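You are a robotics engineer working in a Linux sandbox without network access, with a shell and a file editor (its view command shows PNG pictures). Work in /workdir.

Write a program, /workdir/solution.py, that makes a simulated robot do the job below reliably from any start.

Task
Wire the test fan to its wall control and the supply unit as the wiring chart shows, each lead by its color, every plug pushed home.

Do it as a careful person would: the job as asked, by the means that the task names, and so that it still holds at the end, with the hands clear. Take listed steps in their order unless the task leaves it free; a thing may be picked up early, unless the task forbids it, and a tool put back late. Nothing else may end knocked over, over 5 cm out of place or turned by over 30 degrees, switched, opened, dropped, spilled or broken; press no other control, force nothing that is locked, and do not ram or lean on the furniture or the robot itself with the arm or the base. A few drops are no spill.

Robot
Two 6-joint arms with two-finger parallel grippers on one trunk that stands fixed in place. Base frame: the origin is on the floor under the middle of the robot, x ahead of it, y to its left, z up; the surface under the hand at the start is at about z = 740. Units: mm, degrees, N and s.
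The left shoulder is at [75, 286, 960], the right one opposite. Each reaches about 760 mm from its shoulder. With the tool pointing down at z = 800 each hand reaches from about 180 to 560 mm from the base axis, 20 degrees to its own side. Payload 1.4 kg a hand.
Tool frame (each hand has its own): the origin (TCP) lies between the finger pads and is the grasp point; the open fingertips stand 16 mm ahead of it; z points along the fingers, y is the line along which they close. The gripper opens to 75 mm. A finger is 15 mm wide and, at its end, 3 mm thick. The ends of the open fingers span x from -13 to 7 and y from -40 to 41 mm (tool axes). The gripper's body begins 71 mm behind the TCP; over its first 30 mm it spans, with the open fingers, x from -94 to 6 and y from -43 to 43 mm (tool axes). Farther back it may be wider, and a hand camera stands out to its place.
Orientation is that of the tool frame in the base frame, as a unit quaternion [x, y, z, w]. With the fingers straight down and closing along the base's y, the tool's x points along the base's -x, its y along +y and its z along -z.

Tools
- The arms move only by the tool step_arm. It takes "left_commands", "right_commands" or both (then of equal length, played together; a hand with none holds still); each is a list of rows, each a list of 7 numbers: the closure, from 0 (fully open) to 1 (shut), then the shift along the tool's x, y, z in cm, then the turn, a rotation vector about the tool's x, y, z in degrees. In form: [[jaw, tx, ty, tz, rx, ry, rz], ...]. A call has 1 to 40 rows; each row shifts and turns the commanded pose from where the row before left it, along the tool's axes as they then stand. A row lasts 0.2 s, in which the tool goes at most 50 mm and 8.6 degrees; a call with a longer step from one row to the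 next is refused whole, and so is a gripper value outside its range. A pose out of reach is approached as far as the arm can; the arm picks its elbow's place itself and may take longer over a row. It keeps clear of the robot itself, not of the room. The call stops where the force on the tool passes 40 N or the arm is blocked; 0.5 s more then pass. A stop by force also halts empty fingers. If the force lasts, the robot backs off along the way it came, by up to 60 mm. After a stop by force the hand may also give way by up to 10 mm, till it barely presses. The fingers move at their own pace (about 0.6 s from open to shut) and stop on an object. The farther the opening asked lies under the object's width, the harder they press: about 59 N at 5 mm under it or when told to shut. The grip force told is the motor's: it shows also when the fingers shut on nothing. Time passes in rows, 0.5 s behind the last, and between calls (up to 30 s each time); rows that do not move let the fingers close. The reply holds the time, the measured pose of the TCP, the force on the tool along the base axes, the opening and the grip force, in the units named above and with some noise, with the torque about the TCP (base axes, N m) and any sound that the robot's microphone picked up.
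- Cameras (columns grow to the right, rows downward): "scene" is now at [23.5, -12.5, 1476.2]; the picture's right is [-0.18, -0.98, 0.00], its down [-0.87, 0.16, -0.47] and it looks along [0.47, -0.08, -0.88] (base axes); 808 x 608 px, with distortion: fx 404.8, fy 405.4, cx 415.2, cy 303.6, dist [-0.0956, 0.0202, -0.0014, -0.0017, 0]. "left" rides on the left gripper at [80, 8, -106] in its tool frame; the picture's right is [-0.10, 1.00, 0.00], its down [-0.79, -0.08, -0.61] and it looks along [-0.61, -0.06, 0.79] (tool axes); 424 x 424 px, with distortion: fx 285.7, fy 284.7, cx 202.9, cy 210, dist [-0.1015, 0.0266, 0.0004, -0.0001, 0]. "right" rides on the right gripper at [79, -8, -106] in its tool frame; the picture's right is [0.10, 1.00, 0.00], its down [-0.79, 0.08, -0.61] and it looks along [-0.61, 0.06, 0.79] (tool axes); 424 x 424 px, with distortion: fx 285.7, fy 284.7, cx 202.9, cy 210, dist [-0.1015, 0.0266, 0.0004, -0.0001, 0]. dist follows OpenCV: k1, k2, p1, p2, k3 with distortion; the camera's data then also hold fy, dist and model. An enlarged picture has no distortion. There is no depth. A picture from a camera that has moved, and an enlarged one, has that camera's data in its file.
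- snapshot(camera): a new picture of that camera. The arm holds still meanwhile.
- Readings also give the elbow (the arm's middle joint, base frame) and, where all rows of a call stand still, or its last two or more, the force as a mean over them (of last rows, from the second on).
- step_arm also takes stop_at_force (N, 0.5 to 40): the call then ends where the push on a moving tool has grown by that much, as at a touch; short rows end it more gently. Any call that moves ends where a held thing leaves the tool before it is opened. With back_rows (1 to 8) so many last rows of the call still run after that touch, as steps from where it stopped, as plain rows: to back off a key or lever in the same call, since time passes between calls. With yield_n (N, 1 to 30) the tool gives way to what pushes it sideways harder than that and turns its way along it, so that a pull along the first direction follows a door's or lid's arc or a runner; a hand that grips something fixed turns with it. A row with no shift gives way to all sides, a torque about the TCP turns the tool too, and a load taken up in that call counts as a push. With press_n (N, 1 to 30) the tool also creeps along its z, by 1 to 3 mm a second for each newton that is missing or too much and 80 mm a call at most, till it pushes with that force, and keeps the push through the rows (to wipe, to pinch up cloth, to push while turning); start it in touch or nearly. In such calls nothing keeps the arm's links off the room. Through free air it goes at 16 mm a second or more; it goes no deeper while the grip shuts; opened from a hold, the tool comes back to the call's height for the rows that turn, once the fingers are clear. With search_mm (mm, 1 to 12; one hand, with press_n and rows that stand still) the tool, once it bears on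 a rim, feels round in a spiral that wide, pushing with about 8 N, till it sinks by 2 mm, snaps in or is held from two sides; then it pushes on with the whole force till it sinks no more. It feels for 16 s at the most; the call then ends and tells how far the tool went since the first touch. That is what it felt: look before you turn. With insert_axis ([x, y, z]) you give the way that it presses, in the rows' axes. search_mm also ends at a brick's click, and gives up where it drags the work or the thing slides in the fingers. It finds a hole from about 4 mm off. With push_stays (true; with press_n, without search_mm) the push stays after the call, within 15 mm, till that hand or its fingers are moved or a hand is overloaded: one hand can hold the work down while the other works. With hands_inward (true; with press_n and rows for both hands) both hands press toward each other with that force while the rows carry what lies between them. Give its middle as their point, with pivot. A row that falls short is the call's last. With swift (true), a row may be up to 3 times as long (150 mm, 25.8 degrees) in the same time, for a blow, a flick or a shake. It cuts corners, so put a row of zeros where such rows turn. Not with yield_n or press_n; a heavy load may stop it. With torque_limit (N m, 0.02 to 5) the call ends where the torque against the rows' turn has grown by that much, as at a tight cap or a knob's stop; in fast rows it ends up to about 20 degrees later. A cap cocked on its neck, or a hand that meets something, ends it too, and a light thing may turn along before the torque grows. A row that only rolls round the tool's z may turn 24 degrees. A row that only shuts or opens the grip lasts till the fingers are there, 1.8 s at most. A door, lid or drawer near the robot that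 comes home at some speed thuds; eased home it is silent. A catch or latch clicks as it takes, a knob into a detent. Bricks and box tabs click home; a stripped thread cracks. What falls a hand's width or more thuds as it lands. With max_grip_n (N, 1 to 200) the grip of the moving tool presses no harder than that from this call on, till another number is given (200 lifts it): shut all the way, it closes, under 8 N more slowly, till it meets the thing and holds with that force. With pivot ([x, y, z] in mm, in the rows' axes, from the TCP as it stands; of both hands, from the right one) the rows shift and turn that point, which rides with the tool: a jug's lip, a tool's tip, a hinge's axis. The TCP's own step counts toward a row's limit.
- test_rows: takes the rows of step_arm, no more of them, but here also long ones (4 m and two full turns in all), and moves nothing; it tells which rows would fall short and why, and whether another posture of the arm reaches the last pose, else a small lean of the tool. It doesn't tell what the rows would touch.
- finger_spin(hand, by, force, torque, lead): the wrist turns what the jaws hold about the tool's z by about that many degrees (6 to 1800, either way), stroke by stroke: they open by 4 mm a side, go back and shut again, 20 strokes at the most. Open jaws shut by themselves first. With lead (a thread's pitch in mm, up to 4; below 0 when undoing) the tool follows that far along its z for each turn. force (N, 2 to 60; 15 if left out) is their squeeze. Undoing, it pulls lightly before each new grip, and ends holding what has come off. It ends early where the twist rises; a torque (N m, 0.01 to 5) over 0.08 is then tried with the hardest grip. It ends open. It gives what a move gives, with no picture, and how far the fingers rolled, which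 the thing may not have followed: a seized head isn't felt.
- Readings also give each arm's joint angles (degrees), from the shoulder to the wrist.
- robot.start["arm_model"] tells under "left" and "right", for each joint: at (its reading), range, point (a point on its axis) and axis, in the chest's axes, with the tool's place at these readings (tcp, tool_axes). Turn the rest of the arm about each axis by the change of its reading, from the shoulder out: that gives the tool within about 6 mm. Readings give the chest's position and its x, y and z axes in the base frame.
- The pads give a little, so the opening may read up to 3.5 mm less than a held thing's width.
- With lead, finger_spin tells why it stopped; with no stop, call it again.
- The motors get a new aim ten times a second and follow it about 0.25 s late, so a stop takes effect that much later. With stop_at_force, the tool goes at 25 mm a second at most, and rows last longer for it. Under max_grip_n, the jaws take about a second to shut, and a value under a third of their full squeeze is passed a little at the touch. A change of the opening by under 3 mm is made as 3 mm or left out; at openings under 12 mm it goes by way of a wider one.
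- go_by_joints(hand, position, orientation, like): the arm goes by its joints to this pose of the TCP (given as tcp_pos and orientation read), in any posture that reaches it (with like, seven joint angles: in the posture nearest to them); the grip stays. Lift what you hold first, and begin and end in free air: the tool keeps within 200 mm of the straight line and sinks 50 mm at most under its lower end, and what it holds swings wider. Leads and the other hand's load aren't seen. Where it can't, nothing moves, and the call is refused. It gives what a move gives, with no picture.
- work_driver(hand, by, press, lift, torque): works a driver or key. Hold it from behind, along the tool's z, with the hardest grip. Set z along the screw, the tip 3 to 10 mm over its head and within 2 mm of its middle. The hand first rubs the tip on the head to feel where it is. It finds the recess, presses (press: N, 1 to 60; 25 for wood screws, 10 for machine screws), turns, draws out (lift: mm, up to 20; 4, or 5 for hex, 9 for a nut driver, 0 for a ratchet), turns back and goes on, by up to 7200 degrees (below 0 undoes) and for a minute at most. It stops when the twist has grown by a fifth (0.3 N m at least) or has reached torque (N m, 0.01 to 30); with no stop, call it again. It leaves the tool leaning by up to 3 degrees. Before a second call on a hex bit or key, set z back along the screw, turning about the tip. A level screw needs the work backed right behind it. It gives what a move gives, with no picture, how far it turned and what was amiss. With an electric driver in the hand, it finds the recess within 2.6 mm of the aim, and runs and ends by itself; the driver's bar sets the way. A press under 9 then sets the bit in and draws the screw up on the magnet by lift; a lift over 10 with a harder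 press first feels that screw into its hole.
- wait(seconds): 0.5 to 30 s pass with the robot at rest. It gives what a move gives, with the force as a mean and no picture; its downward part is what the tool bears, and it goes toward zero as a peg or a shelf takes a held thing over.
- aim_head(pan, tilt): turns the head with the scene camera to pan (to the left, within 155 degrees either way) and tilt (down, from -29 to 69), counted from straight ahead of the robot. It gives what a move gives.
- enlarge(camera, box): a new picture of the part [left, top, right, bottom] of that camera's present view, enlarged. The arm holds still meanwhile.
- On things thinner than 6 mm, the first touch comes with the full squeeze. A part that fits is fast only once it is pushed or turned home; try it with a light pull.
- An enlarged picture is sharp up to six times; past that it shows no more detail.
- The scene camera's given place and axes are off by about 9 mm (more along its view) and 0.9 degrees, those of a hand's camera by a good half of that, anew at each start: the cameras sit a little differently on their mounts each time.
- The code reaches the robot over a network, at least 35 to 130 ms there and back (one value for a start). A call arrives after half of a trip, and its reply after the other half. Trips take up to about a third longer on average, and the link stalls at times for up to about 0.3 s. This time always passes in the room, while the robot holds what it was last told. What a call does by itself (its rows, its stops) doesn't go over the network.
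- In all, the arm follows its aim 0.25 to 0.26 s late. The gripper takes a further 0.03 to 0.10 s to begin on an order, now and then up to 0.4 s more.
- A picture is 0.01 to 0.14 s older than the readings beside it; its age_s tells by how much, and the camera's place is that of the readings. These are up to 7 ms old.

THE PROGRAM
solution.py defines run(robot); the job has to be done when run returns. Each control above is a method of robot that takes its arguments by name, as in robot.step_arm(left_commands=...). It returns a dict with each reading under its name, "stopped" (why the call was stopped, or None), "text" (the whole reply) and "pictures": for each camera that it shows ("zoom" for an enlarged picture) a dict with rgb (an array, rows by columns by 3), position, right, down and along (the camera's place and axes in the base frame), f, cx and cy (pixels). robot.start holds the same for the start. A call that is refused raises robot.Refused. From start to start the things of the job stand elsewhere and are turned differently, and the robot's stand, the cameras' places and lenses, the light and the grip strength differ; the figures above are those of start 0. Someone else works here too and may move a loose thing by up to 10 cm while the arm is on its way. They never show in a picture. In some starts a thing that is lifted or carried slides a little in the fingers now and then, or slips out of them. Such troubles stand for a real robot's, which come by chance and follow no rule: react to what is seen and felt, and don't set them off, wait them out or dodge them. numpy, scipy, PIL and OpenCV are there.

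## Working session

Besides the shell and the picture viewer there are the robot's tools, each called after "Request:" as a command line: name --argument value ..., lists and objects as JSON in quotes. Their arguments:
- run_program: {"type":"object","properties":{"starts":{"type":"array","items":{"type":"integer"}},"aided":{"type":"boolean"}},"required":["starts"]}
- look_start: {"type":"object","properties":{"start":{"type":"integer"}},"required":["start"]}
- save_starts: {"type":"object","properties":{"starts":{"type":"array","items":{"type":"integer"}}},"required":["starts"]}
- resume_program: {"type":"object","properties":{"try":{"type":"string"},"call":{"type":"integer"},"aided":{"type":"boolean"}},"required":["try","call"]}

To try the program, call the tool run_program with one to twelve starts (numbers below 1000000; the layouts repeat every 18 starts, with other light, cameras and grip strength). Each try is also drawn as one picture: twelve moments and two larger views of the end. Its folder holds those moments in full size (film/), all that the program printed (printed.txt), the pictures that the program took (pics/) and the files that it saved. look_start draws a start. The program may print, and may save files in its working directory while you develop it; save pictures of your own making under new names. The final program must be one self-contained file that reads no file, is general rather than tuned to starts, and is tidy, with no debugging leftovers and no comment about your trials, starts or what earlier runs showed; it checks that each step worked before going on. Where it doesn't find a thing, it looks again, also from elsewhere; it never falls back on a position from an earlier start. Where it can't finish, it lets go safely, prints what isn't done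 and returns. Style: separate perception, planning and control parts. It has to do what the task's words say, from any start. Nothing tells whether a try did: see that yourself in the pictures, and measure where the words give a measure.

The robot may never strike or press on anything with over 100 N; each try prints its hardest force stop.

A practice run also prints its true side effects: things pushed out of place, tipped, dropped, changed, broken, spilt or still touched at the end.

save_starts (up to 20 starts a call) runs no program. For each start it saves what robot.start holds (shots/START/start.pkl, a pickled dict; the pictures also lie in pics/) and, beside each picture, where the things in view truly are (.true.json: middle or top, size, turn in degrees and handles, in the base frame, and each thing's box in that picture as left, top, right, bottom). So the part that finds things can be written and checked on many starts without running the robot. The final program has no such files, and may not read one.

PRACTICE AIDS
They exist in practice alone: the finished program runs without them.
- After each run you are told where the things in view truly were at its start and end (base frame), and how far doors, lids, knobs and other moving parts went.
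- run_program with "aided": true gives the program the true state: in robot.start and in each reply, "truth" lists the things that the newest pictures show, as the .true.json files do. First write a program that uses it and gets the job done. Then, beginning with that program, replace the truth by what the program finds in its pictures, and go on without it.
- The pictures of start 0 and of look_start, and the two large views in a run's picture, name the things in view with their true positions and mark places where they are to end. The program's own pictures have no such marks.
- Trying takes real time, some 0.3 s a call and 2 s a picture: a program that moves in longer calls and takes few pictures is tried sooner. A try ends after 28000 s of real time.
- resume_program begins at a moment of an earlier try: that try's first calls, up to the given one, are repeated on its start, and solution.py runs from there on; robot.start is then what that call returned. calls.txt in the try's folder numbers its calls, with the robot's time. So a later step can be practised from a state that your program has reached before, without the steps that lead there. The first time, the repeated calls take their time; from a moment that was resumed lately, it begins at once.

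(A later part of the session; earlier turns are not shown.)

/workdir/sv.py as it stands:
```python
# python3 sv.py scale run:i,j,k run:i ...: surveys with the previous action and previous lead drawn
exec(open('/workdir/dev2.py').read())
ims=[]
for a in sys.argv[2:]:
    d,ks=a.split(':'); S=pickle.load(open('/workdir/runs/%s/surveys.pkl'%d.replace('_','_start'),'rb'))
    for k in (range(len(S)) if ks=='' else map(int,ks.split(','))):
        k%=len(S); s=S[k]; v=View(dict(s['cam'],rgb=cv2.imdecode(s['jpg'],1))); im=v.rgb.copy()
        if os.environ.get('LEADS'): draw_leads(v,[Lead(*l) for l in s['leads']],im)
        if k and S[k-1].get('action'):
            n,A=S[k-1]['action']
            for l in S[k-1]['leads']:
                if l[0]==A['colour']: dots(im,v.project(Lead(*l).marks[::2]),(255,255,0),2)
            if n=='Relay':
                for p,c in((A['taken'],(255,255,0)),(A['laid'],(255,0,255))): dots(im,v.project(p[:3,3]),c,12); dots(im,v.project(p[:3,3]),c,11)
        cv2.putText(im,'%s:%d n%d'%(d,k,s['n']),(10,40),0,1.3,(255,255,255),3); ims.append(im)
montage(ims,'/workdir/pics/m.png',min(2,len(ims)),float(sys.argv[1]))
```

Request:
run_program --starts '[1,2,4,5,6,8,9,11,12,13,15,17]' --aided true

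```text
start 1: the program did not end by itself; ended at 601 s after 544 calls; force stops 0; side effects: wi black lead a on the floor; wi black lead b on the floor; picture: runs/016_start1/film.png
truly, at the start (base frame, mm): green test lead middle [292.0, -128.0, 742.0]; green lead plug middle [264.0, 202.0, 746.0], turned -173.0 degrees; green lead plug middle [320.0, -458.0, 746.0], turned -170.0 degrees; white test lead middle [338.0, -72.0, 742.0]; white lead plug middle [314.0, 218.0, 746.0], turned -24.0 degrees; white lead plug middle [365.0, -362.0, 746.0], turned -168.0 degrees; red test lead middle [361.0, 69.0, 743.0]; red lead plug middle [449.0, 284.0, 746.0], turned 175.0 degrees; red lead plug middle [194.0, -78.0, 717.0], turned 9.0 degrees; black test lead middle [366.0, -203.0, 746.0]; black lead plug middle [256.0, -35.0, 752.0], turned -175.0 degrees; black lead plug middle [480.0, -369.0, 746.0], turned 34.0 degrees; blue test lead middle [435.0, -24.0, 744.0]; blue lead plug middle [365.0, 163.0, 746.0], turned -159.0 degrees; blue lead plug middle [463.0, -221.0, 746.0], turned 1.0 degrees; wiring chart middle [672.0, -12.0, 873.0], turned -91.0 degrees
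truly, at the end (base frame, mm): green test lead middle [266.0, -159.0, 742.0]; green lead plug middle [268.0, 167.0, 746.0], turned -177.0 degrees; green lead plug middle [368.0, -417.0, 746.0], turned 78.0 degrees; white test lead middle [330.0, -72.0, 742.0]; white lead plug middle [314.0, 218.0, 746.0], turned -125.0 degrees; white lead plug middle [352.0, -362.0, 746.0], turned -164.0 degrees; red test lead middle [369.0, -118.0, 762.0]; red lead plug middle [483.0, -25.0, 785.0], turned -92.0 degrees; red lead plug middle [483.0, -245.0, 785.0], turned -89.0 degrees; blue test lead middle [377.0, -124.0, 764.0]; blue lead plug middle [483.0, -165.0, 785.0], turned -88.0 degrees; wiring chart middle [672.0, -12.0, 873.0], turned -91.0 degrees
 yaw 50
   422 sight_leads [-3.  -1.5  0. ]
   424 sight_leads [-0.5  1.   0. ]
   431 touch z -0.1 lag -7.6
   width 2.3
   432 learn 12 [ 7.4 -1.1  0.1] [0. 0. 0.]
   441 touch z -0.3 lag -6.3
   gaps - - - - -1.5 -2.0 -2.0 - - -
-- 450 survey black:307?? blue:341SS red:419Sp white:519pp green:595pp {}
== 451 t506 PlugIn left red ->8 roll -40 from [ -84. -341.] -46
   454 sight (array([ 1.5, -0.6,  0. ]), array([ 0.,  0., -0.]))
   456 sight (array([ 2.1, -2.3,  0. ]), array([ 0.,  0., -0.]))
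   461 touch z 1.6 lag -7.6
   462 in hand [ 0.9 -0.8 -0.3] [ 0.   0.6 -0.1]
   width 10.6
   463 learn 4 [-0.1  1.1 -1.3] [0. 0. 0.]
   466 learn 0.5 [2.3 1.7 1. ] [ 0.2  1.4 -0.1]
   467 in hand [1.9 0.3 0.5] [ 0.   4.2 -0.6]
   469 in hand [ 1.   0.1 -0.4] [ 0.   0.7 -0.2]
    470 d -20.9 [-2.9 -4. ] rear [-1.9 -0.8] lag 3
    472 d -16.3 [ 0.3 -0.6] rear [1.  1.3] lag 2
    474 d -13.3 [-0.4  0.2] rear [0.1 1.5] lag 2
    476 d -9.6 [0.1 0. ] rear [0.4 0.4] lag 2
    478 d -5.4 [ 0.4 -0.5] rear [ 0.4 -1. ] lag 1
    480 d -4.0 [ 0.1 -0.3] rear [ 0.  -1.2] lag 2
    482 d -1.2 [-0.2  0.2] rear [-0.4 -1.3] lag 1
    484 d -0.6 [-0.2 -0.4] rear [-0.4 -2.1] lag 3
    486 d 1.4 [ 0.7 -0.4] rear [ 0.4 -2.5] lag 3
    488 d 1.8 [-0.1 -0.3] rear [-0.5 -2.3] lag 5
    490 d 1.9 [-0.1 -0.2] rear [-0.5 -2.1] lag 7
     F [4.5 0.3 0.5] 
    492 d 4.1 [0.2 1. ] rear [-0.3 -0.8] lag 31
     F [9. 0. 0.] 
    494 d 8.2 [0.4 2. ] rear [-0.2 -0.4] lag 61
     F [12.  0.  0.] 
    496 d 9.3 [0.4 2.2] rear [-0.3 -0.2] lag 84
     F [15.  0.  0.] 
    498 d 9.8 [0.5 2.4] rear [-0.2  0. ] lag 103
     F [18.  0.  0.] 
    500 d 10.4 [0.6 2.5] rear [-0.   0.2] lag 121
     F [20.  0.  0.] 
    502 d 10.7 [0.6 2.6] rear [-0.2  0.3] lag 133
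     F [22.  0.  0.] 
    504 d 11.0 [0.7 2.7] rear [-0.1  0.4] lag 143
     F [24.  0.  0.] SNAP
   LEFT 8 snapped
   gaps - - - - -1.5 -1.5 -2.0 - -1.5 -
-- 517 survey black:327?? blue:339SS red:422SS white:519pp green:595pp {}
== 518 t565 Relay right black at [-156. -480.] op 17 lean [0. 0.] by [22. 39.] yaw 25
   521 sight_leads [-3. -9.  0.]
   523 sight_leads None
With the black lead: the black lead isn't where it was seen.
   gaps - - - - -1.5 -1.5 -1.5 - -1.5 -
-- 532 survey black:331?? blue:339SS red:422SS white:519pp green:595pp {}
== 533 t583 PlugIn right white ->1 roll 10 from [-182.   45.] 94
   536 sight (array([0.1, 1. , 0. ]), array([0., 0., 2.]))
   538 sight (array([0.1, 0.8, 0. ]), array([0., 0., 0.]))
   543 touch z 0.6 lag -8.0

start 2: the program ran to its end; ended at 866 s after 841 calls; force stops 0; side effects: none; picture: runs/016_start2/film.png
truly, at the start (base frame, mm): green test lead middle [284.0, -27.0, 742.0]; green lead plug middle [265.0, 303.0, 746.0], turned -175.0 degrees; green lead plug middle [302.0, -358.0, 746.0], turned -174.0 degrees; white test lead middle [345.0, -13.0, 742.0]; white lead plug middle [323.0, 277.0, 746.0], turned -160.0 degrees; white lead plug middle [368.0, -303.0, 746.0], turned -172.0 degrees; red test lead middle [427.0, 134.0, 743.0]; red lead plug middle [388.0, 371.0, 746.0], turned 4.0 degrees; red lead plug middle [467.0, -104.0, 746.0], turned -160.0 degrees; black test lead middle [383.0, -7.0, 743.0]; black lead plug middle [400.0, 194.0, 746.0], turned -10.0 degrees; black lead plug middle [367.0, -207.0, 746.0], turned -10.0 degrees; blue test lead middle [479.0, 186.0, 743.0]; blue lead plug middle [478.0, 387.0, 746.0], turned -172.0 degrees; blue lead plug middle [478.0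, -15.0, 746.0], turned -6.0 degrees
truly, at the end (base frame, mm): green test lead middle [357.0, 48.0, 759.0]; green lead plug middle [483.0, 285.0, 785.0], turned 91.0 degrees; green lead plug middle [483.0, -185.0, 785.0], turned 89.0 degrees; white test lead middle [364.0, 80.0, 760.0]; white lead plug middle [483.0, 245.0, 785.0], turned 91.0 degrees; white lead plug middle [483.0, -105.0, 785.0], turned 90.0 degrees; red test lead middle [371.0, -16.0, 759.0]; red lead plug middle [483.0, 75.0, 785.0], turned -91.0 degrees; red lead plug middle [482.0, -145.0, 785.0], turned 88.0 degrees; black test lead middle [379.0, 155.0, 763.0]; black lead plug middle [483.0, 205.0, 785.0], turned -91.0 degrees; black lead plug middle [483.0, 115.0, 785.0], turned 89.0 degrees; blue test lead middle [379.0, -8.0, 767.0]; blue lead plug middle [483.0, 35.0, 785.0], turned 88.0 degrees; blue lead plug middle [483.0, -65.0, 785.0], turned -93.0 degrees

start 4: the program ran to its end; ended at 1228 s after 1242 calls; force stops 1, the hardest at 40 N; side effects: none; picture: runs/016_start4/film.png
truly, at the start (base frame, mm): green test lead middle [376.0, -298.0, 742.0]; green lead plug middle [623.0, -77.0, 746.0], turned -49.0 degrees; white test lead middle [457.0, -198.0, 744.0]; white lead plug middle [684.0, -18.0, 746.0], turned 127.0 degrees; white lead plug middle [218.0, -361.0, 746.0], turned -53.0 degrees; red test lead middle [358.0, -235.0, 745.0]; red lead plug middle [545.0, -87.0, 746.0], turned -61.0 degrees; red lead plug middle [206.0, -419.0, 746.0], turned 143.0 degrees; black test lead middle [360.0, -379.0, 743.0]; black lead plug middle [537.0, -288.0, 746.0], turned -67.0 degrees; black lead plug middle [201.0, -499.0, 746.0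], turned 126.0 degrees; blue test lead middle [501.0, -285.0, 743.0]; blue lead plug middle [643.0, -145.0, 746.0], turned 143.0 degrees; blue lead plug middle [369.0, -434.0, 746.0], turned -147.0 degrees
truly, at the end (base frame, mm): green test lead middle [385.0, -239.0, 749.0]; green lead plug middle [649.0, -175.0, 785.0], turned -137.0 degrees; green lead plug middle [199.0, -490.0, 746.0], turned 161.0 degrees; white test lead middle [408.0, -241.0, 760.0]; white lead plug middle [621.0, -204.0, 785.0], turned 71.0 degrees; white lead plug middle [373.0, -451.0, 785.0], turned -134.0 degrees; red test lead middle [342.0, -318.0, 764.0]; red lead plug middle [501.0, -324.0, 785.0], turned 38.0 degrees; red lead plug middle [345.0, -479.0, 785.0], turned 46.0 degrees; black test lead middle [468.0, -220.0, 767.0]; black lead plug middle [592.0, -232.0, 785.0], turned 46.0 degrees; black lead plug middle [529.0, -296.0, 785.0], turned -134.0 degrees; blue test lead middle [378.0, -305.0, 766.0]; blue lead plug middle [472.0, -352.0, 785.0], turned 40.0 degrees; blue lead plug middle [402.0, -423.0, 785.0], turned -138.0 degrees

start 5: the program ran to its end; ended at 984 s after 1004 calls; force stops 1, the hardest at 40 N; side effects: none; picture: runs/016_start5/film.png
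truly, at the start (base frame, mm): green test lead middle [413.0, 7.0, 742.0]; green lead plug middle [399.0, 334.0, 746.0], turned -179.0 degrees; green lead plug middle [438.0, -321.0, 746.0], turned -177.0 degrees; white test lead middle [367.0, 9.0, 742.0]; white lead plug middle [364.0, 300.0, 746.0], turned -160.0 degrees; white lead plug middle [371.0, -282.0, 746.0], turned -177.0 degrees; red test lead middle [422.0, 73.0, 746.0]; red lead plug middle [464.0, 311.0, 746.0], turned -7.0 degrees; red lead plug middle [393.0, -166.0, 746.0], turned 178.0 degrees; black test lead middle [473.0, -99.0, 743.0]; black lead plug middle [398.0, 87.0, 746.0], turned 78.0 degrees; black lead plug middle [530.0, -292.0, 746.0], turned 11.0 degrees; blue test lead middle [510.0, 118.0, 743.0]; blue lead plug middle [496.0, 319.0, 746.0], turned -169.0 degrees; blue lead plug middle [523.0, -82.0, 746.0], turned -2.0 degrees
truly, at the end (base frame, mm): green test lead middle [417.0, -1.0, 756.0]; green lead plug middle [532.0, 235.0, 784.0], turned 90.0 degrees; green lead plug middle [533.0, -235.0, 785.0], turned 89.0 degrees; white test lead middle [406.0, 20.0, 760.0]; white lead plug middle [532.0, 195.0, 785.0], turned 90.0 degrees; white lead plug middle [533.0, -155.0, 785.0], turned 89.0 degrees; red test lead middle [416.0, -83.0, 761.0]; red lead plug middle [533.0, 25.0, 785.0], turned 90.0 degrees; red lead plug middle [533.0, -195.0, 785.0], turned 90.0 degrees; black test lead middle [428.0, 103.0, 765.0]; black lead plug middle [533.0, 155.0, 785.0], turned -91.0 degrees; black lead plug middle [533.0, 65.0, 785.0], turned 89.0 degrees; blue test lead middle [427.0, -70.0, 763.0]; blue lead plug middle [533.0, -15.0, 785.0], turned 90.0 degrees; blue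 lead plug middle [533.0, -115.0, 785.0], turned -89.0 degrees

start 6: the program ran to its end; ended at 1266 s after 1244 calls; force stops 1, the hardest at 40 N; side effects: none; picture: runs/016_start6/film.png
truly, at the start (base frame, mm): green test lead middle [328.0, -42.0, 742.0]; green lead plug middle [283.0, 286.0, 746.0], turned -170.0 degrees; green lead plug middle [372.0, -370.0, 746.0], turned -169.0 degrees; white test lead middle [420.0, 36.0, 743.0]; white lead plug middle [389.0, 321.0, 746.0], turned 1.0 degrees; white lead plug middle [476.0, -247.0, 746.0], turned -179.0 degrees; red test lead middle [382.0, 18.0, 744.0]; red lead plug middle [354.0, 250.0, 746.0], turned -1.0 degrees; red lead plug middle [484.0, -193.0, 747.0], turned -174.0 degrees; black test lead middle [449.0, -26.0, 743.0]; black lead plug middle [479.0, 171.0, 746.0], turned -3.0 degrees; black lead plug middle [415.0, -221.0, 746.0], turned -7.0 degrees; blue test lead middle [433.0, 183.0, 745.0]; blue lead plug middle [471.0, 379.0, 746.0], turned 174.0 degrees; blue lead plug middle [352.0, 1.0, 746.0], turned -26.0 degrees
truly, at the end (base frame, mm): green test lead middle [360.0, 51.0, 758.0]; green lead plug middle [483.0, 285.0, 785.0], turned 91.0 degrees; green lead plug middle [483.0, -185.0, 785.0], turned 89.0 degrees; white test lead middle [375.0, 52.0, 757.0]; white lead plug middle [483.0, 245.0, 785.0], turned 90.0 degrees; white lead plug middle [483.0, -105.0, 785.0], turned 90.0 degrees; red test lead middle [367.0, -38.0, 753.0]; red lead plug middle [483.0, 75.0, 785.0], turned -91.0 degrees; red lead plug middle [377.0, -253.0, 746.0], turned -1.0 degrees; black test lead middle [388.0, 63.0, 755.0]; black lead plug middle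 [329.0, 123.0, 748.0], turned 25.0 degrees; black lead plug middle [483.0, 115.0, 785.0], turned 90.0 degrees; blue test lead middle [425.0, -73.0, 768.0]; blue lead plug middle [483.0, 35.0, 785.0], turned 94.0 degrees; blue lead plug middle [482.0, -65.0, 785.0], turned 88.0 degrees

start 8: the program ran to its end; ended at 755 s after 779 calls; force stops 0; side effects: none; picture: runs/016_start8/film.png
truly, at the start (base frame, mm): green test lead middle [273.0, 60.0, 742.0]; green lead plug middle [269.0, 391.0, 746.0], turned -178.0 degrees; green lead plug middle [276.0, -271.0, 746.0], turned -176.0 degrees; white test lead middle [401.0, -35.0, 743.0]; white lead plug middle [389.0, 253.0, 746.0], turned 180.0 degrees; white lead plug middle [416.0, -322.0, 746.0], turned 8.0 degrees; red test lead middle [329.0, 80.0, 743.0]; red lead plug middle [309.0, 320.0, 746.0], turned -2.0 degrees; red lead plug middle [350.0, -160.0, 746.0], turned -161.0 degrees; black test lead middle [371.0, -74.0, 743.0]; black lead plug middle [363.0, 127.0, 746.0], turned -4.0 degrees; black lead plug middle [379.0, -275.0, 746.0], turned -4.0 degrees; blue test lead middle [435.0, -52.0, 744.0]; blue lead plug middle [477.0, 141.0, 746.0], turned 158.0 degrees; blue lead plug middle [436.0, -251.0, 746.0], turned 2.0 degrees
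truly, at the end (base frame, mm): green test lead middle [359.0, 8.0, 761.0]; green lead plug middle [483.0, 235.0, 785.0], turned 91.0 degrees; green lead plug middle [483.0, -235.0, 785.0], turned 89.0 degrees; white test lead middle [370.0, -8.0, 758.0]; white lead plug middle [483.0, 195.0, 785.0], turned -90.0 degrees; white lead plug middle [483.0, -155.0, 785.0], turned -90.0 degrees; red test lead middle [368.0, -83.0, 761.0]; red lead plug middle [481.0, 25.0, 785.0], turned -93.0 degrees; red lead plug middle [483.0, -195.0, 785.0], turned -89.0 degrees; black test lead middle [377.0, 105.0, 764.0]; black lead plug middle [483.0, 155.0, 785.0], turned -91.0 degrees; black lead plug middle [483.0, 65.0, 785.0], turned 89.0 degrees; blue test lead middle [394.0, -35.0, 763.0]; blue lead plug middle [483.0, -115.0, 785.0], turned 92.0 degrees; blue lead plug middle [483.0, -15.0, 785.0], turned 90.0 degrees

start 9: the program ran to its end; ended at 872 s after 891 calls; force stops 1, the hardest at 40 N; side effects: none; picture: runs/016_start9/film.png
truly, at the start (base frame, mm): green test lead middle [371.0, -153.0, 743.0]; green lead plug middle [438.0, 161.0, 746.0], turned 7.0 degrees; green lead plug middle [330.0, -475.0, 746.0], turned -179.0 degrees; white test lead middle [389.0, -99.0, 742.0]; white lead plug middle [371.0, 190.0, 746.0], turned -163.0 degrees; white lead plug middle [409.0, -388.0, 746.0], turned -174.0 degrees; red test lead middle [511.0, 16.0, 743.0]; red lead plug middle [474.0, 254.0, 746.0], turned 7.0 degrees; red lead plug middle [536.0, -224.0, 746.0], turned -173.0 degrees; black test lead middle [494.0, -220.0, 743.0]; black lead plug middle [449.0, -24.0, 746.0], turned -163.0 degrees; black lead plug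 middle [539.0, -416.0, 746.0], turned 9.0 degrees; blue test lead middle [487.0, -153.0, 746.0]; blue lead plug middle [384.0, 8.0, 747.0], turned -139.0 degrees; blue lead plug middle [513.0, -347.0, 746.0], turned 6.0 degrees
truly, at the end (base frame, mm): green test lead middle [410.0, -101.0, 755.0]; green lead plug middle [533.0, 135.0, 785.0], turned -91.0 degrees; green lead plug middle [532.0, -334.0, 784.0], turned 88.0 degrees; white test lead middle [409.0, -82.0, 757.0]; white lead plug middle [533.0, 95.0, 785.0], turned 157.0 degrees; white lead plug middle [533.0, -255.0, 785.0], turned -90.0 degrees; red test lead middle [421.0, -188.0, 761.0]; red lead plug middle [533.0, -75.0, 785.0], turned 133.0 degrees; red lead plug middle [533.0, -295.0, 785.0], turned -89.0 degrees; black test lead middle [428.0, -4.0, 772.0]; black lead plug middle [533.0, 55.0, 785.0], turned -98.0 degrees; black lead plug middle [533.0, -35.0, 785.0], turned -88.0 degrees; blue test lead middle [463.0, -205.0, 766.0]; blue lead plug middle [533.0, -115.0, 785.0], turned -89.0 degrees; blue lead plug middle [533.0, -214.0, 785.0], turned 91.0 degrees

start 11: the program ran to its end; ended at 800 s after 856 calls; force stops 1, the hardest at 40 N; side effects: none; picture: runs/016_start11/film.png
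truly, at the start (base frame, mm): green test lead middle [425.0, 55.0, 743.0]; green lead plug middle [430.0, 382.0, 746.0], turned -3.0 degrees; green lead plug middle [415.0, -271.0, 746.0], turned 172.0 degrees; white test lead middle [362.0, 37.0, 742.0]; white lead plug middle [359.0, 328.0, 746.0], turned -158.0 degrees; white lead plug middle [366.0, -254.0, 746.0], turned -177.0 degrees; red test lead middle [424.0, 56.0, 743.0]; red lead plug middle [444.0, 293.0, 746.0], turned -6.0 degrees; red lead plug middle [399.0, -180.0, 746.0], turned 0.0 degrees; black test lead middle [486.0, -7.0, 745.0]; black lead plug middle [453.0, 191.0, 746.0], turned 10.0 degrees; black lead plug middle [518.0, -204.0, 746.0], turned -170.0 degrees; blue test lead middle [502.0, -1.0, 745.0]; blue lead plug middle [490.0, 198.0, 746.0], turned 13.0 degrees; blue lead plug middle [490.0, -200.0, 747.0], turned 165.0 degrees
truly, at the end (base frame, mm): green test lead middle [410.0, 51.0, 757.0]; green lead plug middle [533.0, 285.0, 785.0], turned 91.0 degrees; green lead plug middle [533.0, -185.0, 785.0], turned 89.0 degrees; white test lead middle [409.0, 68.0, 760.0]; white lead plug middle [533.0, 245.0, 785.0], turned 90.0 degrees; white lead plug middle [533.0, -105.0, 785.0], turned 89.0 degrees; red test lead middle [418.0, -26.0, 763.0]; red lead plug middle [533.0, 75.0, 785.0], turned -91.0 degrees; red lead plug middle [532.0, -145.0, 785.0], turned -89.0 degrees; black test lead middle [458.0, 102.0, 772.0]; black lead plug middle [533.0, 205.0, 785.0], turned -88.0 degrees; black lead plug middle [532.0, 115.0, 785.0], turned -89.0 degrees; blue test lead middle [459.0, 36.0, 774.0]; blue lead plug middle [531.0, 35.0, 785.0], turned 90.0 degrees; blue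 lead plug middle [533.0, -65.0, 785.0], turned 87.0 degrees

start 12: the program ran to its end; ended at 686 s after 744 calls; force stops 0; side effects: none; picture: runs/016_start12/film.png
truly, at the start (base frame, mm): green test lead middle [278.0, -57.0, 742.0]; green lead plug middle [284.0, 274.0, 746.0], turned -179.0 degrees; green lead plug middle [273.0, -388.0, 746.0], turned -178.0 degrees; white test lead middle [312.0, 56.0, 742.0]; white lead plug middle [331.0, 347.0, 746.0], turned -165.0 degrees; white lead plug middle [293.0, -234.0, 746.0], turned 179.0 degrees; red test lead middle [381.0, 101.0, 743.0]; red lead plug middle [411.0, 340.0, 746.0], turned -11.0 degrees; red lead plug middle [352.0, -138.0, 746.0], turned 179.0 degrees; black test lead middle [472.0, 54.0, 743.0]; black lead plug middle [478.0, 254.0, 746.0], turned -7.0 degrees; black lead plug middle [466.0, -147.0, 746.0], turned -7.0 degrees; blue test lead middle [428.0, -27.0, 743.0]; blue lead plug middle [412.0, 174.0, 746.0], turned -168.0 degrees; blue lead plug middle [443.0, -227.0, 746.0], turned -1.0 degrees; wiring chart middle [692.0, -16.0, 873.0], turned -80.0 degrees
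truly, at the end (base frame, mm): green test lead middle [357.0, -6.0, 761.0]; green lead plug middle [483.0, 234.0, 785.0], turned 92.0 degrees; green lead plug middle [483.0, -235.0, 785.0], turned 89.0 degrees; white test lead middle [358.0, 26.0, 760.0]; white lead plug middle [483.0, 195.0, 785.0], turned 90.0 degrees; white lead plug middle [482.0, -155.0, 785.0], turned 90.0 degrees; red test lead middle [368.0, -80.0, 763.0]; red lead plug middle [482.0, 25.0, 785.0], turned -91.0 degrees; red lead plug middle [483.0, -195.0, 785.0], turned -90.0 degrees; black test lead middle [377.0, 105.0, 768.0]; black lead plug middle [482.0, 155.0, 785.0], turned -90.0 degrees; black lead plug middle [483.0, 65.0, 785.0], turned 92.0 degrees; blue test lead middle [390.0, -88.0, 766.0]; blue lead plug middle [483.0, -115.0, 785.0], turned 90.0 degrees; blue lead plug middle [483.0, -15.0, 785.0], turned 89.0 degrees

start 13: the program ran to its end; ended at 789 s after 774 calls; force stops 1, the hardest at 40 N; side effects: none; picture: runs/016_start13/film.png
truly, at the start (base frame, mm): green test lead middle [258.0, 56.0, 742.0]; green lead plug middle [258.0, 387.0, 746.0], turned -179.0 degrees; green lead plug middle [258.0, -275.0, 746.0], turned -168.0 degrees; white test lead middle [332.0, 98.0, 744.0]; white lead plug middle [332.0, 380.0, 746.0], turned -8.0 degrees; white lead plug middle [468.0, -111.0, 747.0], turned -119.0 degrees; red test lead middle [372.0, 197.0, 743.0]; red lead plug middle [395.0, 437.0, 746.0], turned -6.0 degrees; red lead plug middle [355.0, -43.0, 746.0], turned 180.0 degrees; black test lead middle [369.0, -17.0, 743.0]; black lead plug middle [388.0, 184.0, 746.0], turned -14.0 degrees; black lead plug middle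 [348.0, -217.0, 746.0], turned -23.0 degrees; blue test lead middle [451.0, 61.0, 743.0]; blue lead plug middle [463.0, 262.0, 746.0], turned 178.0 degrees; blue lead plug middle [440.0, -139.0, 746.0], turned -2.0 degrees; wiring chart middle [699.0, 112.0, 873.0], turned -100.0 degrees
truly, at the end (base frame, mm): green test lead middle [357.0, 50.0, 759.0]; green lead plug middle [483.0, 285.0, 785.0], turned 91.0 degrees; green lead plug middle [483.0, -185.0, 785.0], turned 90.0 degrees; white test lead middle [374.0, 85.0, 761.0]; white lead plug middle [483.0, 245.0, 785.0], turned 90.0 degrees; white lead plug middle [483.0, -105.0, 785.0], turned 89.0 degrees; red test lead middle [369.0, -31.0, 761.0]; red lead plug middle [483.0, 75.0, 785.0], turned -90.0 degrees; red lead plug middle [483.0, -145.0, 785.0], turned -89.0 degrees; black test lead middle [397.0, 116.0, 764.0]; black lead plug middle [483.0, 205.0, 785.0], turned 91.0 degrees; black lead plug middle [483.0, 115.0, 785.0], turned 90.0 degrees; blue test lead middle [380.0, 0.0, 762.0]; blue lead plug middle [483.0, 35.0, 785.0], turned 90.0 degrees; blue lead plug middle [483.0, -65.0, 785.0], turned -82.0 degrees

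start 15: the program ran to its end; ended at 1300 s after 1336 calls; force stops 0; side effects: none; picture: runs/016_start15/film.png
truly, at the start (base frame, mm): green test lead middle [338.0, -42.0, 742.0]; green lead plug middle [400.0, 282.0, 746.0], turned 170.0 degrees; green lead plug middle [274.0, -366.0, 746.0], turned 176.0 degrees; white test lead middle [308.0, 6.0, 743.0]; white lead plug middle [353.0, 290.0, 746.0], turned 178.0 degrees; white lead plug middle [326.0, -270.0, 746.0], turned 40.0 degrees; red test lead middle [418.0, -37.0, 745.0]; red lead plug middle [333.0, 184.0, 747.0], turned -149.0 degrees; red lead plug middle [461.0, -274.0, 746.0], turned 10.0 degrees; black test lead middle [393.0, -92.0, 743.0]; black lead plug middle [374.0, 108.0, 746.0], turned 4.0 degrees; black lead plug middle [415.0, -292.0, 746.0], turned -174.0 degrees; blue test lead middle [477.0, 104.0, 743.0]; blue lead plug middle [508.0, 302.0, 746.0], turned -163.0 degrees; blue lead plug middle [453.0, -96.0, 746.0], turned -128.0 degrees; wiring chart middle [677.0, -83.0, 873.0], turned -83.0 degrees
truly, at the end (base frame, mm): green test lead middle [360.0, -41.0, 759.0]; green lead plug middle [482.0, 185.0, 785.0], turned -91.0 degrees; green lead plug middle [483.0, -285.0, 785.0], turned 89.0 degrees; white test lead middle [359.0, -29.0, 759.0]; white lead plug middle [483.0, 145.0, 785.0], turned -92.0 degrees; white lead plug middle [483.0, -205.0, 785.0], turned -89.0 degrees; red test lead middle [385.0, -106.0, 760.0]; red lead plug middle [483.0, -25.0, 785.0], turned 89.0 degrees; red lead plug middle [482.0, -245.0, 784.0], turned 89.0 degrees; black test lead middle [396.0, 14.0, 766.0]; black lead plug middle [483.0, 105.0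, 785.0], turned 91.0 degrees; black lead plug middle [483.0, 15.0, 785.0], turned -87.0 degrees; blue test lead middle [377.0, -110.0, 761.0]; blue lead plug middle [483.0, -65.0, 785.0], turned -93.0 degrees; blue lead plug middle [483.0, -165.0, 785.0], turned -88.0 degrees

start 17: the program ran to its end; ended at 673 s after 749 calls; force stops 0; side effects: none; picture: runs/016_start17/film.png
truly, at the start (base frame, mm): green test lead middle [368.0, -71.0, 742.0]; green lead plug middle [333.0, 257.0, 746.0], turned -171.0 degrees; green lead plug middle [404.0, -399.0, 746.0], turned 3.0 degrees; white test lead middle [385.0, -54.0, 743.0]; white lead plug middle [380.0, 235.0, 746.0], turned -1.0 degrees; white lead plug middle [376.0, -342.0, 746.0], turned 177.0 degrees; red test lead middle [416.0, 29.0, 743.0]; red lead plug middle [424.0, 270.0, 746.0], turned -8.0 degrees; red lead plug middle [410.0, -212.0, 746.0], turned -167.0 degrees; black test lead middle [491.0, -150.0, 743.0]; black lead plug middle [531.0, 46.0, 746.0], turned -7.0 degrees; black lead plug middle [454.0, -345.0, 746.0], turned -5.0 degrees; blue test lead middle [475.0, -92.0, 743.0]; blue lead plug middle [453.0, 108.0, 746.0], turned -174.0 degrees; blue lead plug middle [498.0, -291.0, 746.0], turned 4.0 degrees
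truly, at the end (base frame, mm): green test lead middle [412.0, -90.0, 756.0]; green lead plug middle [533.0, 135.0, 785.0], turned -91.0 degrees; green lead plug middle [533.0, -334.0, 785.0], turned 88.0 degrees; white test lead middle [408.0, -82.0, 760.0]; white lead plug middle [533.0, 95.0, 785.0], turned -90.0 degrees; white lead plug middle [533.0, -255.0, 785.0], turned -90.0 degrees; red test lead middle [418.0, -178.0, 760.0]; red lead plug middle [532.0, -75.0, 785.0], turned 145.0 degrees; red lead plug middle [533.0, -295.0, 785.0], turned -88.0 degrees; black test lead middle [429.0, -1.0, 763.0]; black lead plug middle [533.0, 55.0, 785.0], turned 102.0 degrees; black lead plug middle [533.0, -35.0, 785.0], turned -88.0 degrees; blue test lead middle [478.0, -170.0, 772.0]; blue lead plug middle [532.0, -115.0, 785.0], turned 81.0 degrees; blue lead plug middle [533.0, -215.0, 785.0], turned 89.0 degrees
```

```bash
cd /workdir && python3 sm.py 016 | sed 's/ ok//g; s/force on the tool passed its limit at 40 N (the readin/40N/g' | cut -c1-1700; tail -5 runs/016_start1/printed.txt; tail -3 runs/016_start1/calls.txt | cut -c1-200; ls runs/016_start1
```

```text
## 016_start1 | 0/31 [red:403p?]~l-red | 1/64 [black:331??]~r-black <UNSEEN> | 2/79 [black:331??]~r-black <UNSEEN> | 3/91 [black:331??]~r-black <UNSEEN> | 4/103 [black:331??]~r-black <UNSEEN> | 5/115 [black:331??]~r-black <UNSEEN> | 6/127 [black:331??]~r-black <UNSEEN> | 7/139 [black:331??]~r-black <UNSEEN> | 8/151 [black:331??]~r-blue | 9/184 [black:331??]l6 20N | 10/247 [black:327??]r5 20N | 11/325 [black:335??]~r-black | 12/358 [black:323??]l4 12N | 13/419 [black:323??]~r-red | 14/451 [black:307??]l8 24N | 15/518 [black:327??]~r-black <UNSEEN> | 16/533 [black:331??]r1
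## 016_start2 | 0/31 r2 24N | 1/103 l3 15N | 2/165 ~l-blue | 3/197 ~l-blue | 4/228 ~l-blue | 5/259 l5 20N | 6/322 [blue:276S?]~r-blue | 7/355 l6 15N | 8/417 l4 18N | 9/473 ~r-red | 10/504 l8 12N | 11/560 l7 20N | 12/634 r1 15N | 13/692 r9 18N | 14/752 ~l-green | 15/782 l0 20N <All ten plugs are home>
## 016_start4 | 0/22 [black:327p? white:499p?]~r-black | 1/54 [white:499p?]r3 22N | 2/116 [black:302S? white:499p?]~r-black | 3/147 [black:307S? red:411p? white:499p?]~r-black <UNSEEN> | 4/159 [black:306S? red:411p? white:499p?]~r-black <UNSEEN> | 5/171 [black:306S? red:411p? white:499p?]~r-black <UNSEEN> | 6/183 [black:307S? red:411p? white:499p?]~r-black <UNSEEN> | 7/195 [black:306S? red:411p? white:499p?]~r-blue | 8/227 [black:303S? red:411p? white:491p?]r5 18N | 9/285 [black:299S? red:411p? white:495p?]~r-blue | 10/315 [black:295S? red:411p? white:491p?]r6 15N | 11/372 [black:299S? red:407p? white:495p?]~r-black <UNSEEN> | 12/384 [black:299S? red:411p? white:495p?]r4 18N | 13/452 [black:300S? red:379S? white:491p?]~r-red | 14/482 [black:300S? white:495p?]r8 <right 40N> | 15/503 [black:300S? white:495p?]r8 12N | 16/563 [black:300S? white:491p?]~r-black <UNSEEN> | 17/575 [black:300S? white:491p?]~r-white | 18/608 [black:300S? white:491p?]r1 15N | 19/667 [black:300S? white:465S?]~r-white | 20/699 [black:225S? white:471S?]~r-white | 21/732 [black:225S?]~r-white | 22/764 [black:296S?]r7 26N | 23/833 [black:293S?]~r-black <UNSEEN> | 24/847 [black:293S?]r0 15N | 25/913 [black:289S? green:556S?]~r-green | 26/946 [black:293S?]~r-green | 27/979 [black:293S?]~r-green | 28/1012 [black:293S? green:539S?]~r-green | 29/1044 [green:551S?]~r-green | 30/1075 r2 20N | 31/1148 ~r-green | 32/1180 ~r-green | 33/1212 ~r-green
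## 016_start5 | 0/31 ~r-black | 1/62 r2 <fingers don't get down beside the black plug> | 2/100 r3 <right arm was blocked> NOT 25.2 | 3/181 ~r-black | 4/215 r2 15N | 5/272 l3 15N | 6/342 ~r-blue | 7/375 l6 18N | 8/433 l5 18N | 9/514 l8 <no plug shows between the fingers> | 10/533 l8 <left 40Ng> NOT 13.6 | 11/615 r4 18N | 12/671 [{8: 1.5}]Hr8 18N | 13/702 l1 15N | 14/769 [white:475S?]~r-white | 15/801 l7 20N | 16/880 r9 15N | 17/947 l0 15N <All ten plugs are home>
## 016_start6 | 0/31 ~l-black | 1/65 l3 22N | 2/138 [black:254S?]~l-black <UNSEEN> | 3/150 [black:254S?]~l-black | 4/181 [black:303S?]~r-black <UNSEEN> | 5/194 [black:275S?]~l-black <UNSEEN> | 6/206 [black:279S?]~r-black <UNSEEN> | 7/219 [black:275S?]l6 15N | 8/286 [black:311S?]l5 12N | 9/350 ~l-black | 10/382 ~l-red | 11/415 [white:391?p]~l-red | 12/447 [white:391p? green:579p?]l4 18N | 13/506 [white:391p?]~l-red | 14/539 [black:164S?]~r-red | 15/571 [black:237S?]l8 <fingers don't get down beside the red plug> | 16/616 [black:255S?]~l-black <UNSEEN> | 17/628 [black:259S?]l8 <left 40Ng> NOT 3.6 | 18/705 [red:386S?]l1 26N | 19/771 [red:385S?]~r-white <UNSEEN> | 20/786 [red:385S?]~r-white | 21/819 [red:385S?]l7 15N | 22/875 ~l-black | 23/906 [black:259S?]~l-red | 24/936 r9 22N | 25/1000 [black:255S?]~l-green | 26/1032 [black:255S?]l0 15N | 27/1101 [black:279S?]~l-black <UNSEEN> | 28/1113 [black:303S?]~l-red | 29/1143 [black:276S?]~l-black <UNSEEN> | 30/1155 [black:276S?]~l-red | 31/1186 [black:287S?]~l-black <UNSEEN> | 32/1198 ~r-red | 33/1230 [black:282S?]~l-black <UNSEEN>
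## 016_start8 | 0/29 r2 20N | 1/94 l3 20N | 2/156 ~r-blue | 3/187 r6 18N | 4/258 r5 15N | 5/319 l8 18N | 6/386 r4 12N | 7/440 [white:495p?]r7 15N | 8/509 [white:474S?]~l-white | 9/541 [white:476S?]~r-white | 10/577 r1 18N | 11/640 l0 22N | 12/707 l9 22N <All ten plugs are home>
## 016_start9 | 0/31 ~r-black | 1/63 r2 <right 40N> | 2/136 r3 26N | 3/209 r6 20N | 4/270 r5 <fingers don't get down beside the blue plug> | 5/314 ~r-blue | 6/346 r5 24N | 7/412 ~l-red | 8/444 ~r-red | 9/477 l4 20N | 10/548 r8 18N | 11/630 r1 12N | 12/690 r7 20N | 13/759 r0 18N | 14/818 r9 18N <All ten plugs are home>
## 016_start11 | 0/33 ~r-black | 1/64 r2 15N | 2/126 l3 15N | 3/191 l5 15N | 4/254 l6 <fingers don't get down beside the blue plug> | 5/293 l6 <fingers don't get down beside the blue plug> | 6/332 ~l-blue | 7/365 l6 20N | 8/437 l8 18N | 9/495 l4 12N | 10/551 l1 18N | 11/614 l7 <left 40Ng> NOT -0.5 | 12/691 [{7: 5.0}]Hr7 15N | 13/719 l0 18N | 14/785 r9 20N <All ten plugs are home>
## 016_start12 | 0/31 ~r-black | 1/59 r3 15N | 2/128 r2 15N | 3/194 l5 12N | 4/256 l6 18N | 5/316 l4 12N | 6/372 l8 22N | 7/449 l1 15N | 8/506 l7 12N | 9/580 r9 20N | 10/655 ~l-green | 11/688 l0 18N <All ten plugs are home>
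## 016_start13 | 0/31 l3 20N | 1/104 ~l-black | 2/135 r2 <right out of reach> | 3/149 r2 <right out of reach> | 4/163 l2 15N | 5/218 l6 18N | 6/276 ~l-blue | 7/309 r5 12N | 8/368 l4 15N | 9/428 l8 <left 40Ng> NOT 13.7 | 10/502 l1 18N | 11/561 [white:477S?]~r-white | 12/589 l7 18N | 13/654 l0 18N | 14/717 l9 15N <All ten plugs are home>
## 016_start15 | 0/31 r3 18N | 1/94 r2 22N | 2/181 ~l-blue | 3/214 ~r-blue | 4/247 l5 18N | 5/306 l6 24N | 6/379 r4 20N | 7/452 ~r-red | 8/484 ~r-red | 9/516 ~r-red | 10/547 ~r-red | 11/579 ~r-red | 12/613 ~r-red | 13/644 r1 15N | 14/704 l7 26N | 15/770 ~r-red | 16/802 r0 20N | 17/865 r9 20N | 18/937 ~r-red | 19/967 ~r-red | 20/997 ~r-red | 21/1027 ~r-red | 22/1057 ~r-red | 23/1087 ~r-red | 24/1118 ~r-red | 25/1148 ~r-red | 26/1179 ~r-red | 27/1211 ~r-red | 28/1243 ~r-red | 29/1275 l8 22N <All ten plugs are home>
## 016_start17 | 0/33 ~l-black | 1/65 r2 15N | 2/126 r3 20N | 3/185 r5 22N | 4/249 ~r-blue | 5/283 r6 15N | 6/359 l4 18N | 7/418 r8 22N | 8/484 r7 15N | 9/552 r1 18N | 10/623 r0 22N | 11/687 r9 20N <All ten plugs are home>
-- 532 survey black:331?? blue:339SS red:422SS white:519pp green:595pp {}
== 533 t583 PlugIn right white ->1 roll 10 from [-182.   45.] 94
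   536 sight (array([0.1, 1. , 0. ]), array([0., 0., 2.]))
   538 sight (array([0.1, 0.8, 0. ]), array([0., 0., 0.]))
   543 touch z 0.6 lag -8.0
542 600.4 s step_arm
543 601.2 s step_arm
544 601.2 s enlarge
calls.txt
cases.pkl
film
film.png
log.pkl
pics
printed.txt
solution.py
start.pkl
surveys.pkl
```

```bash
cd /workdir && rm -rf runs/00[2-9]_* runs/01[0-2]_* runs/014_*; LEADS=1 python3 sv.py 0.55 016_1:1 016_4:2,4,26,27,33 016_6:2,4,11,33
```

```text
(no output)
```

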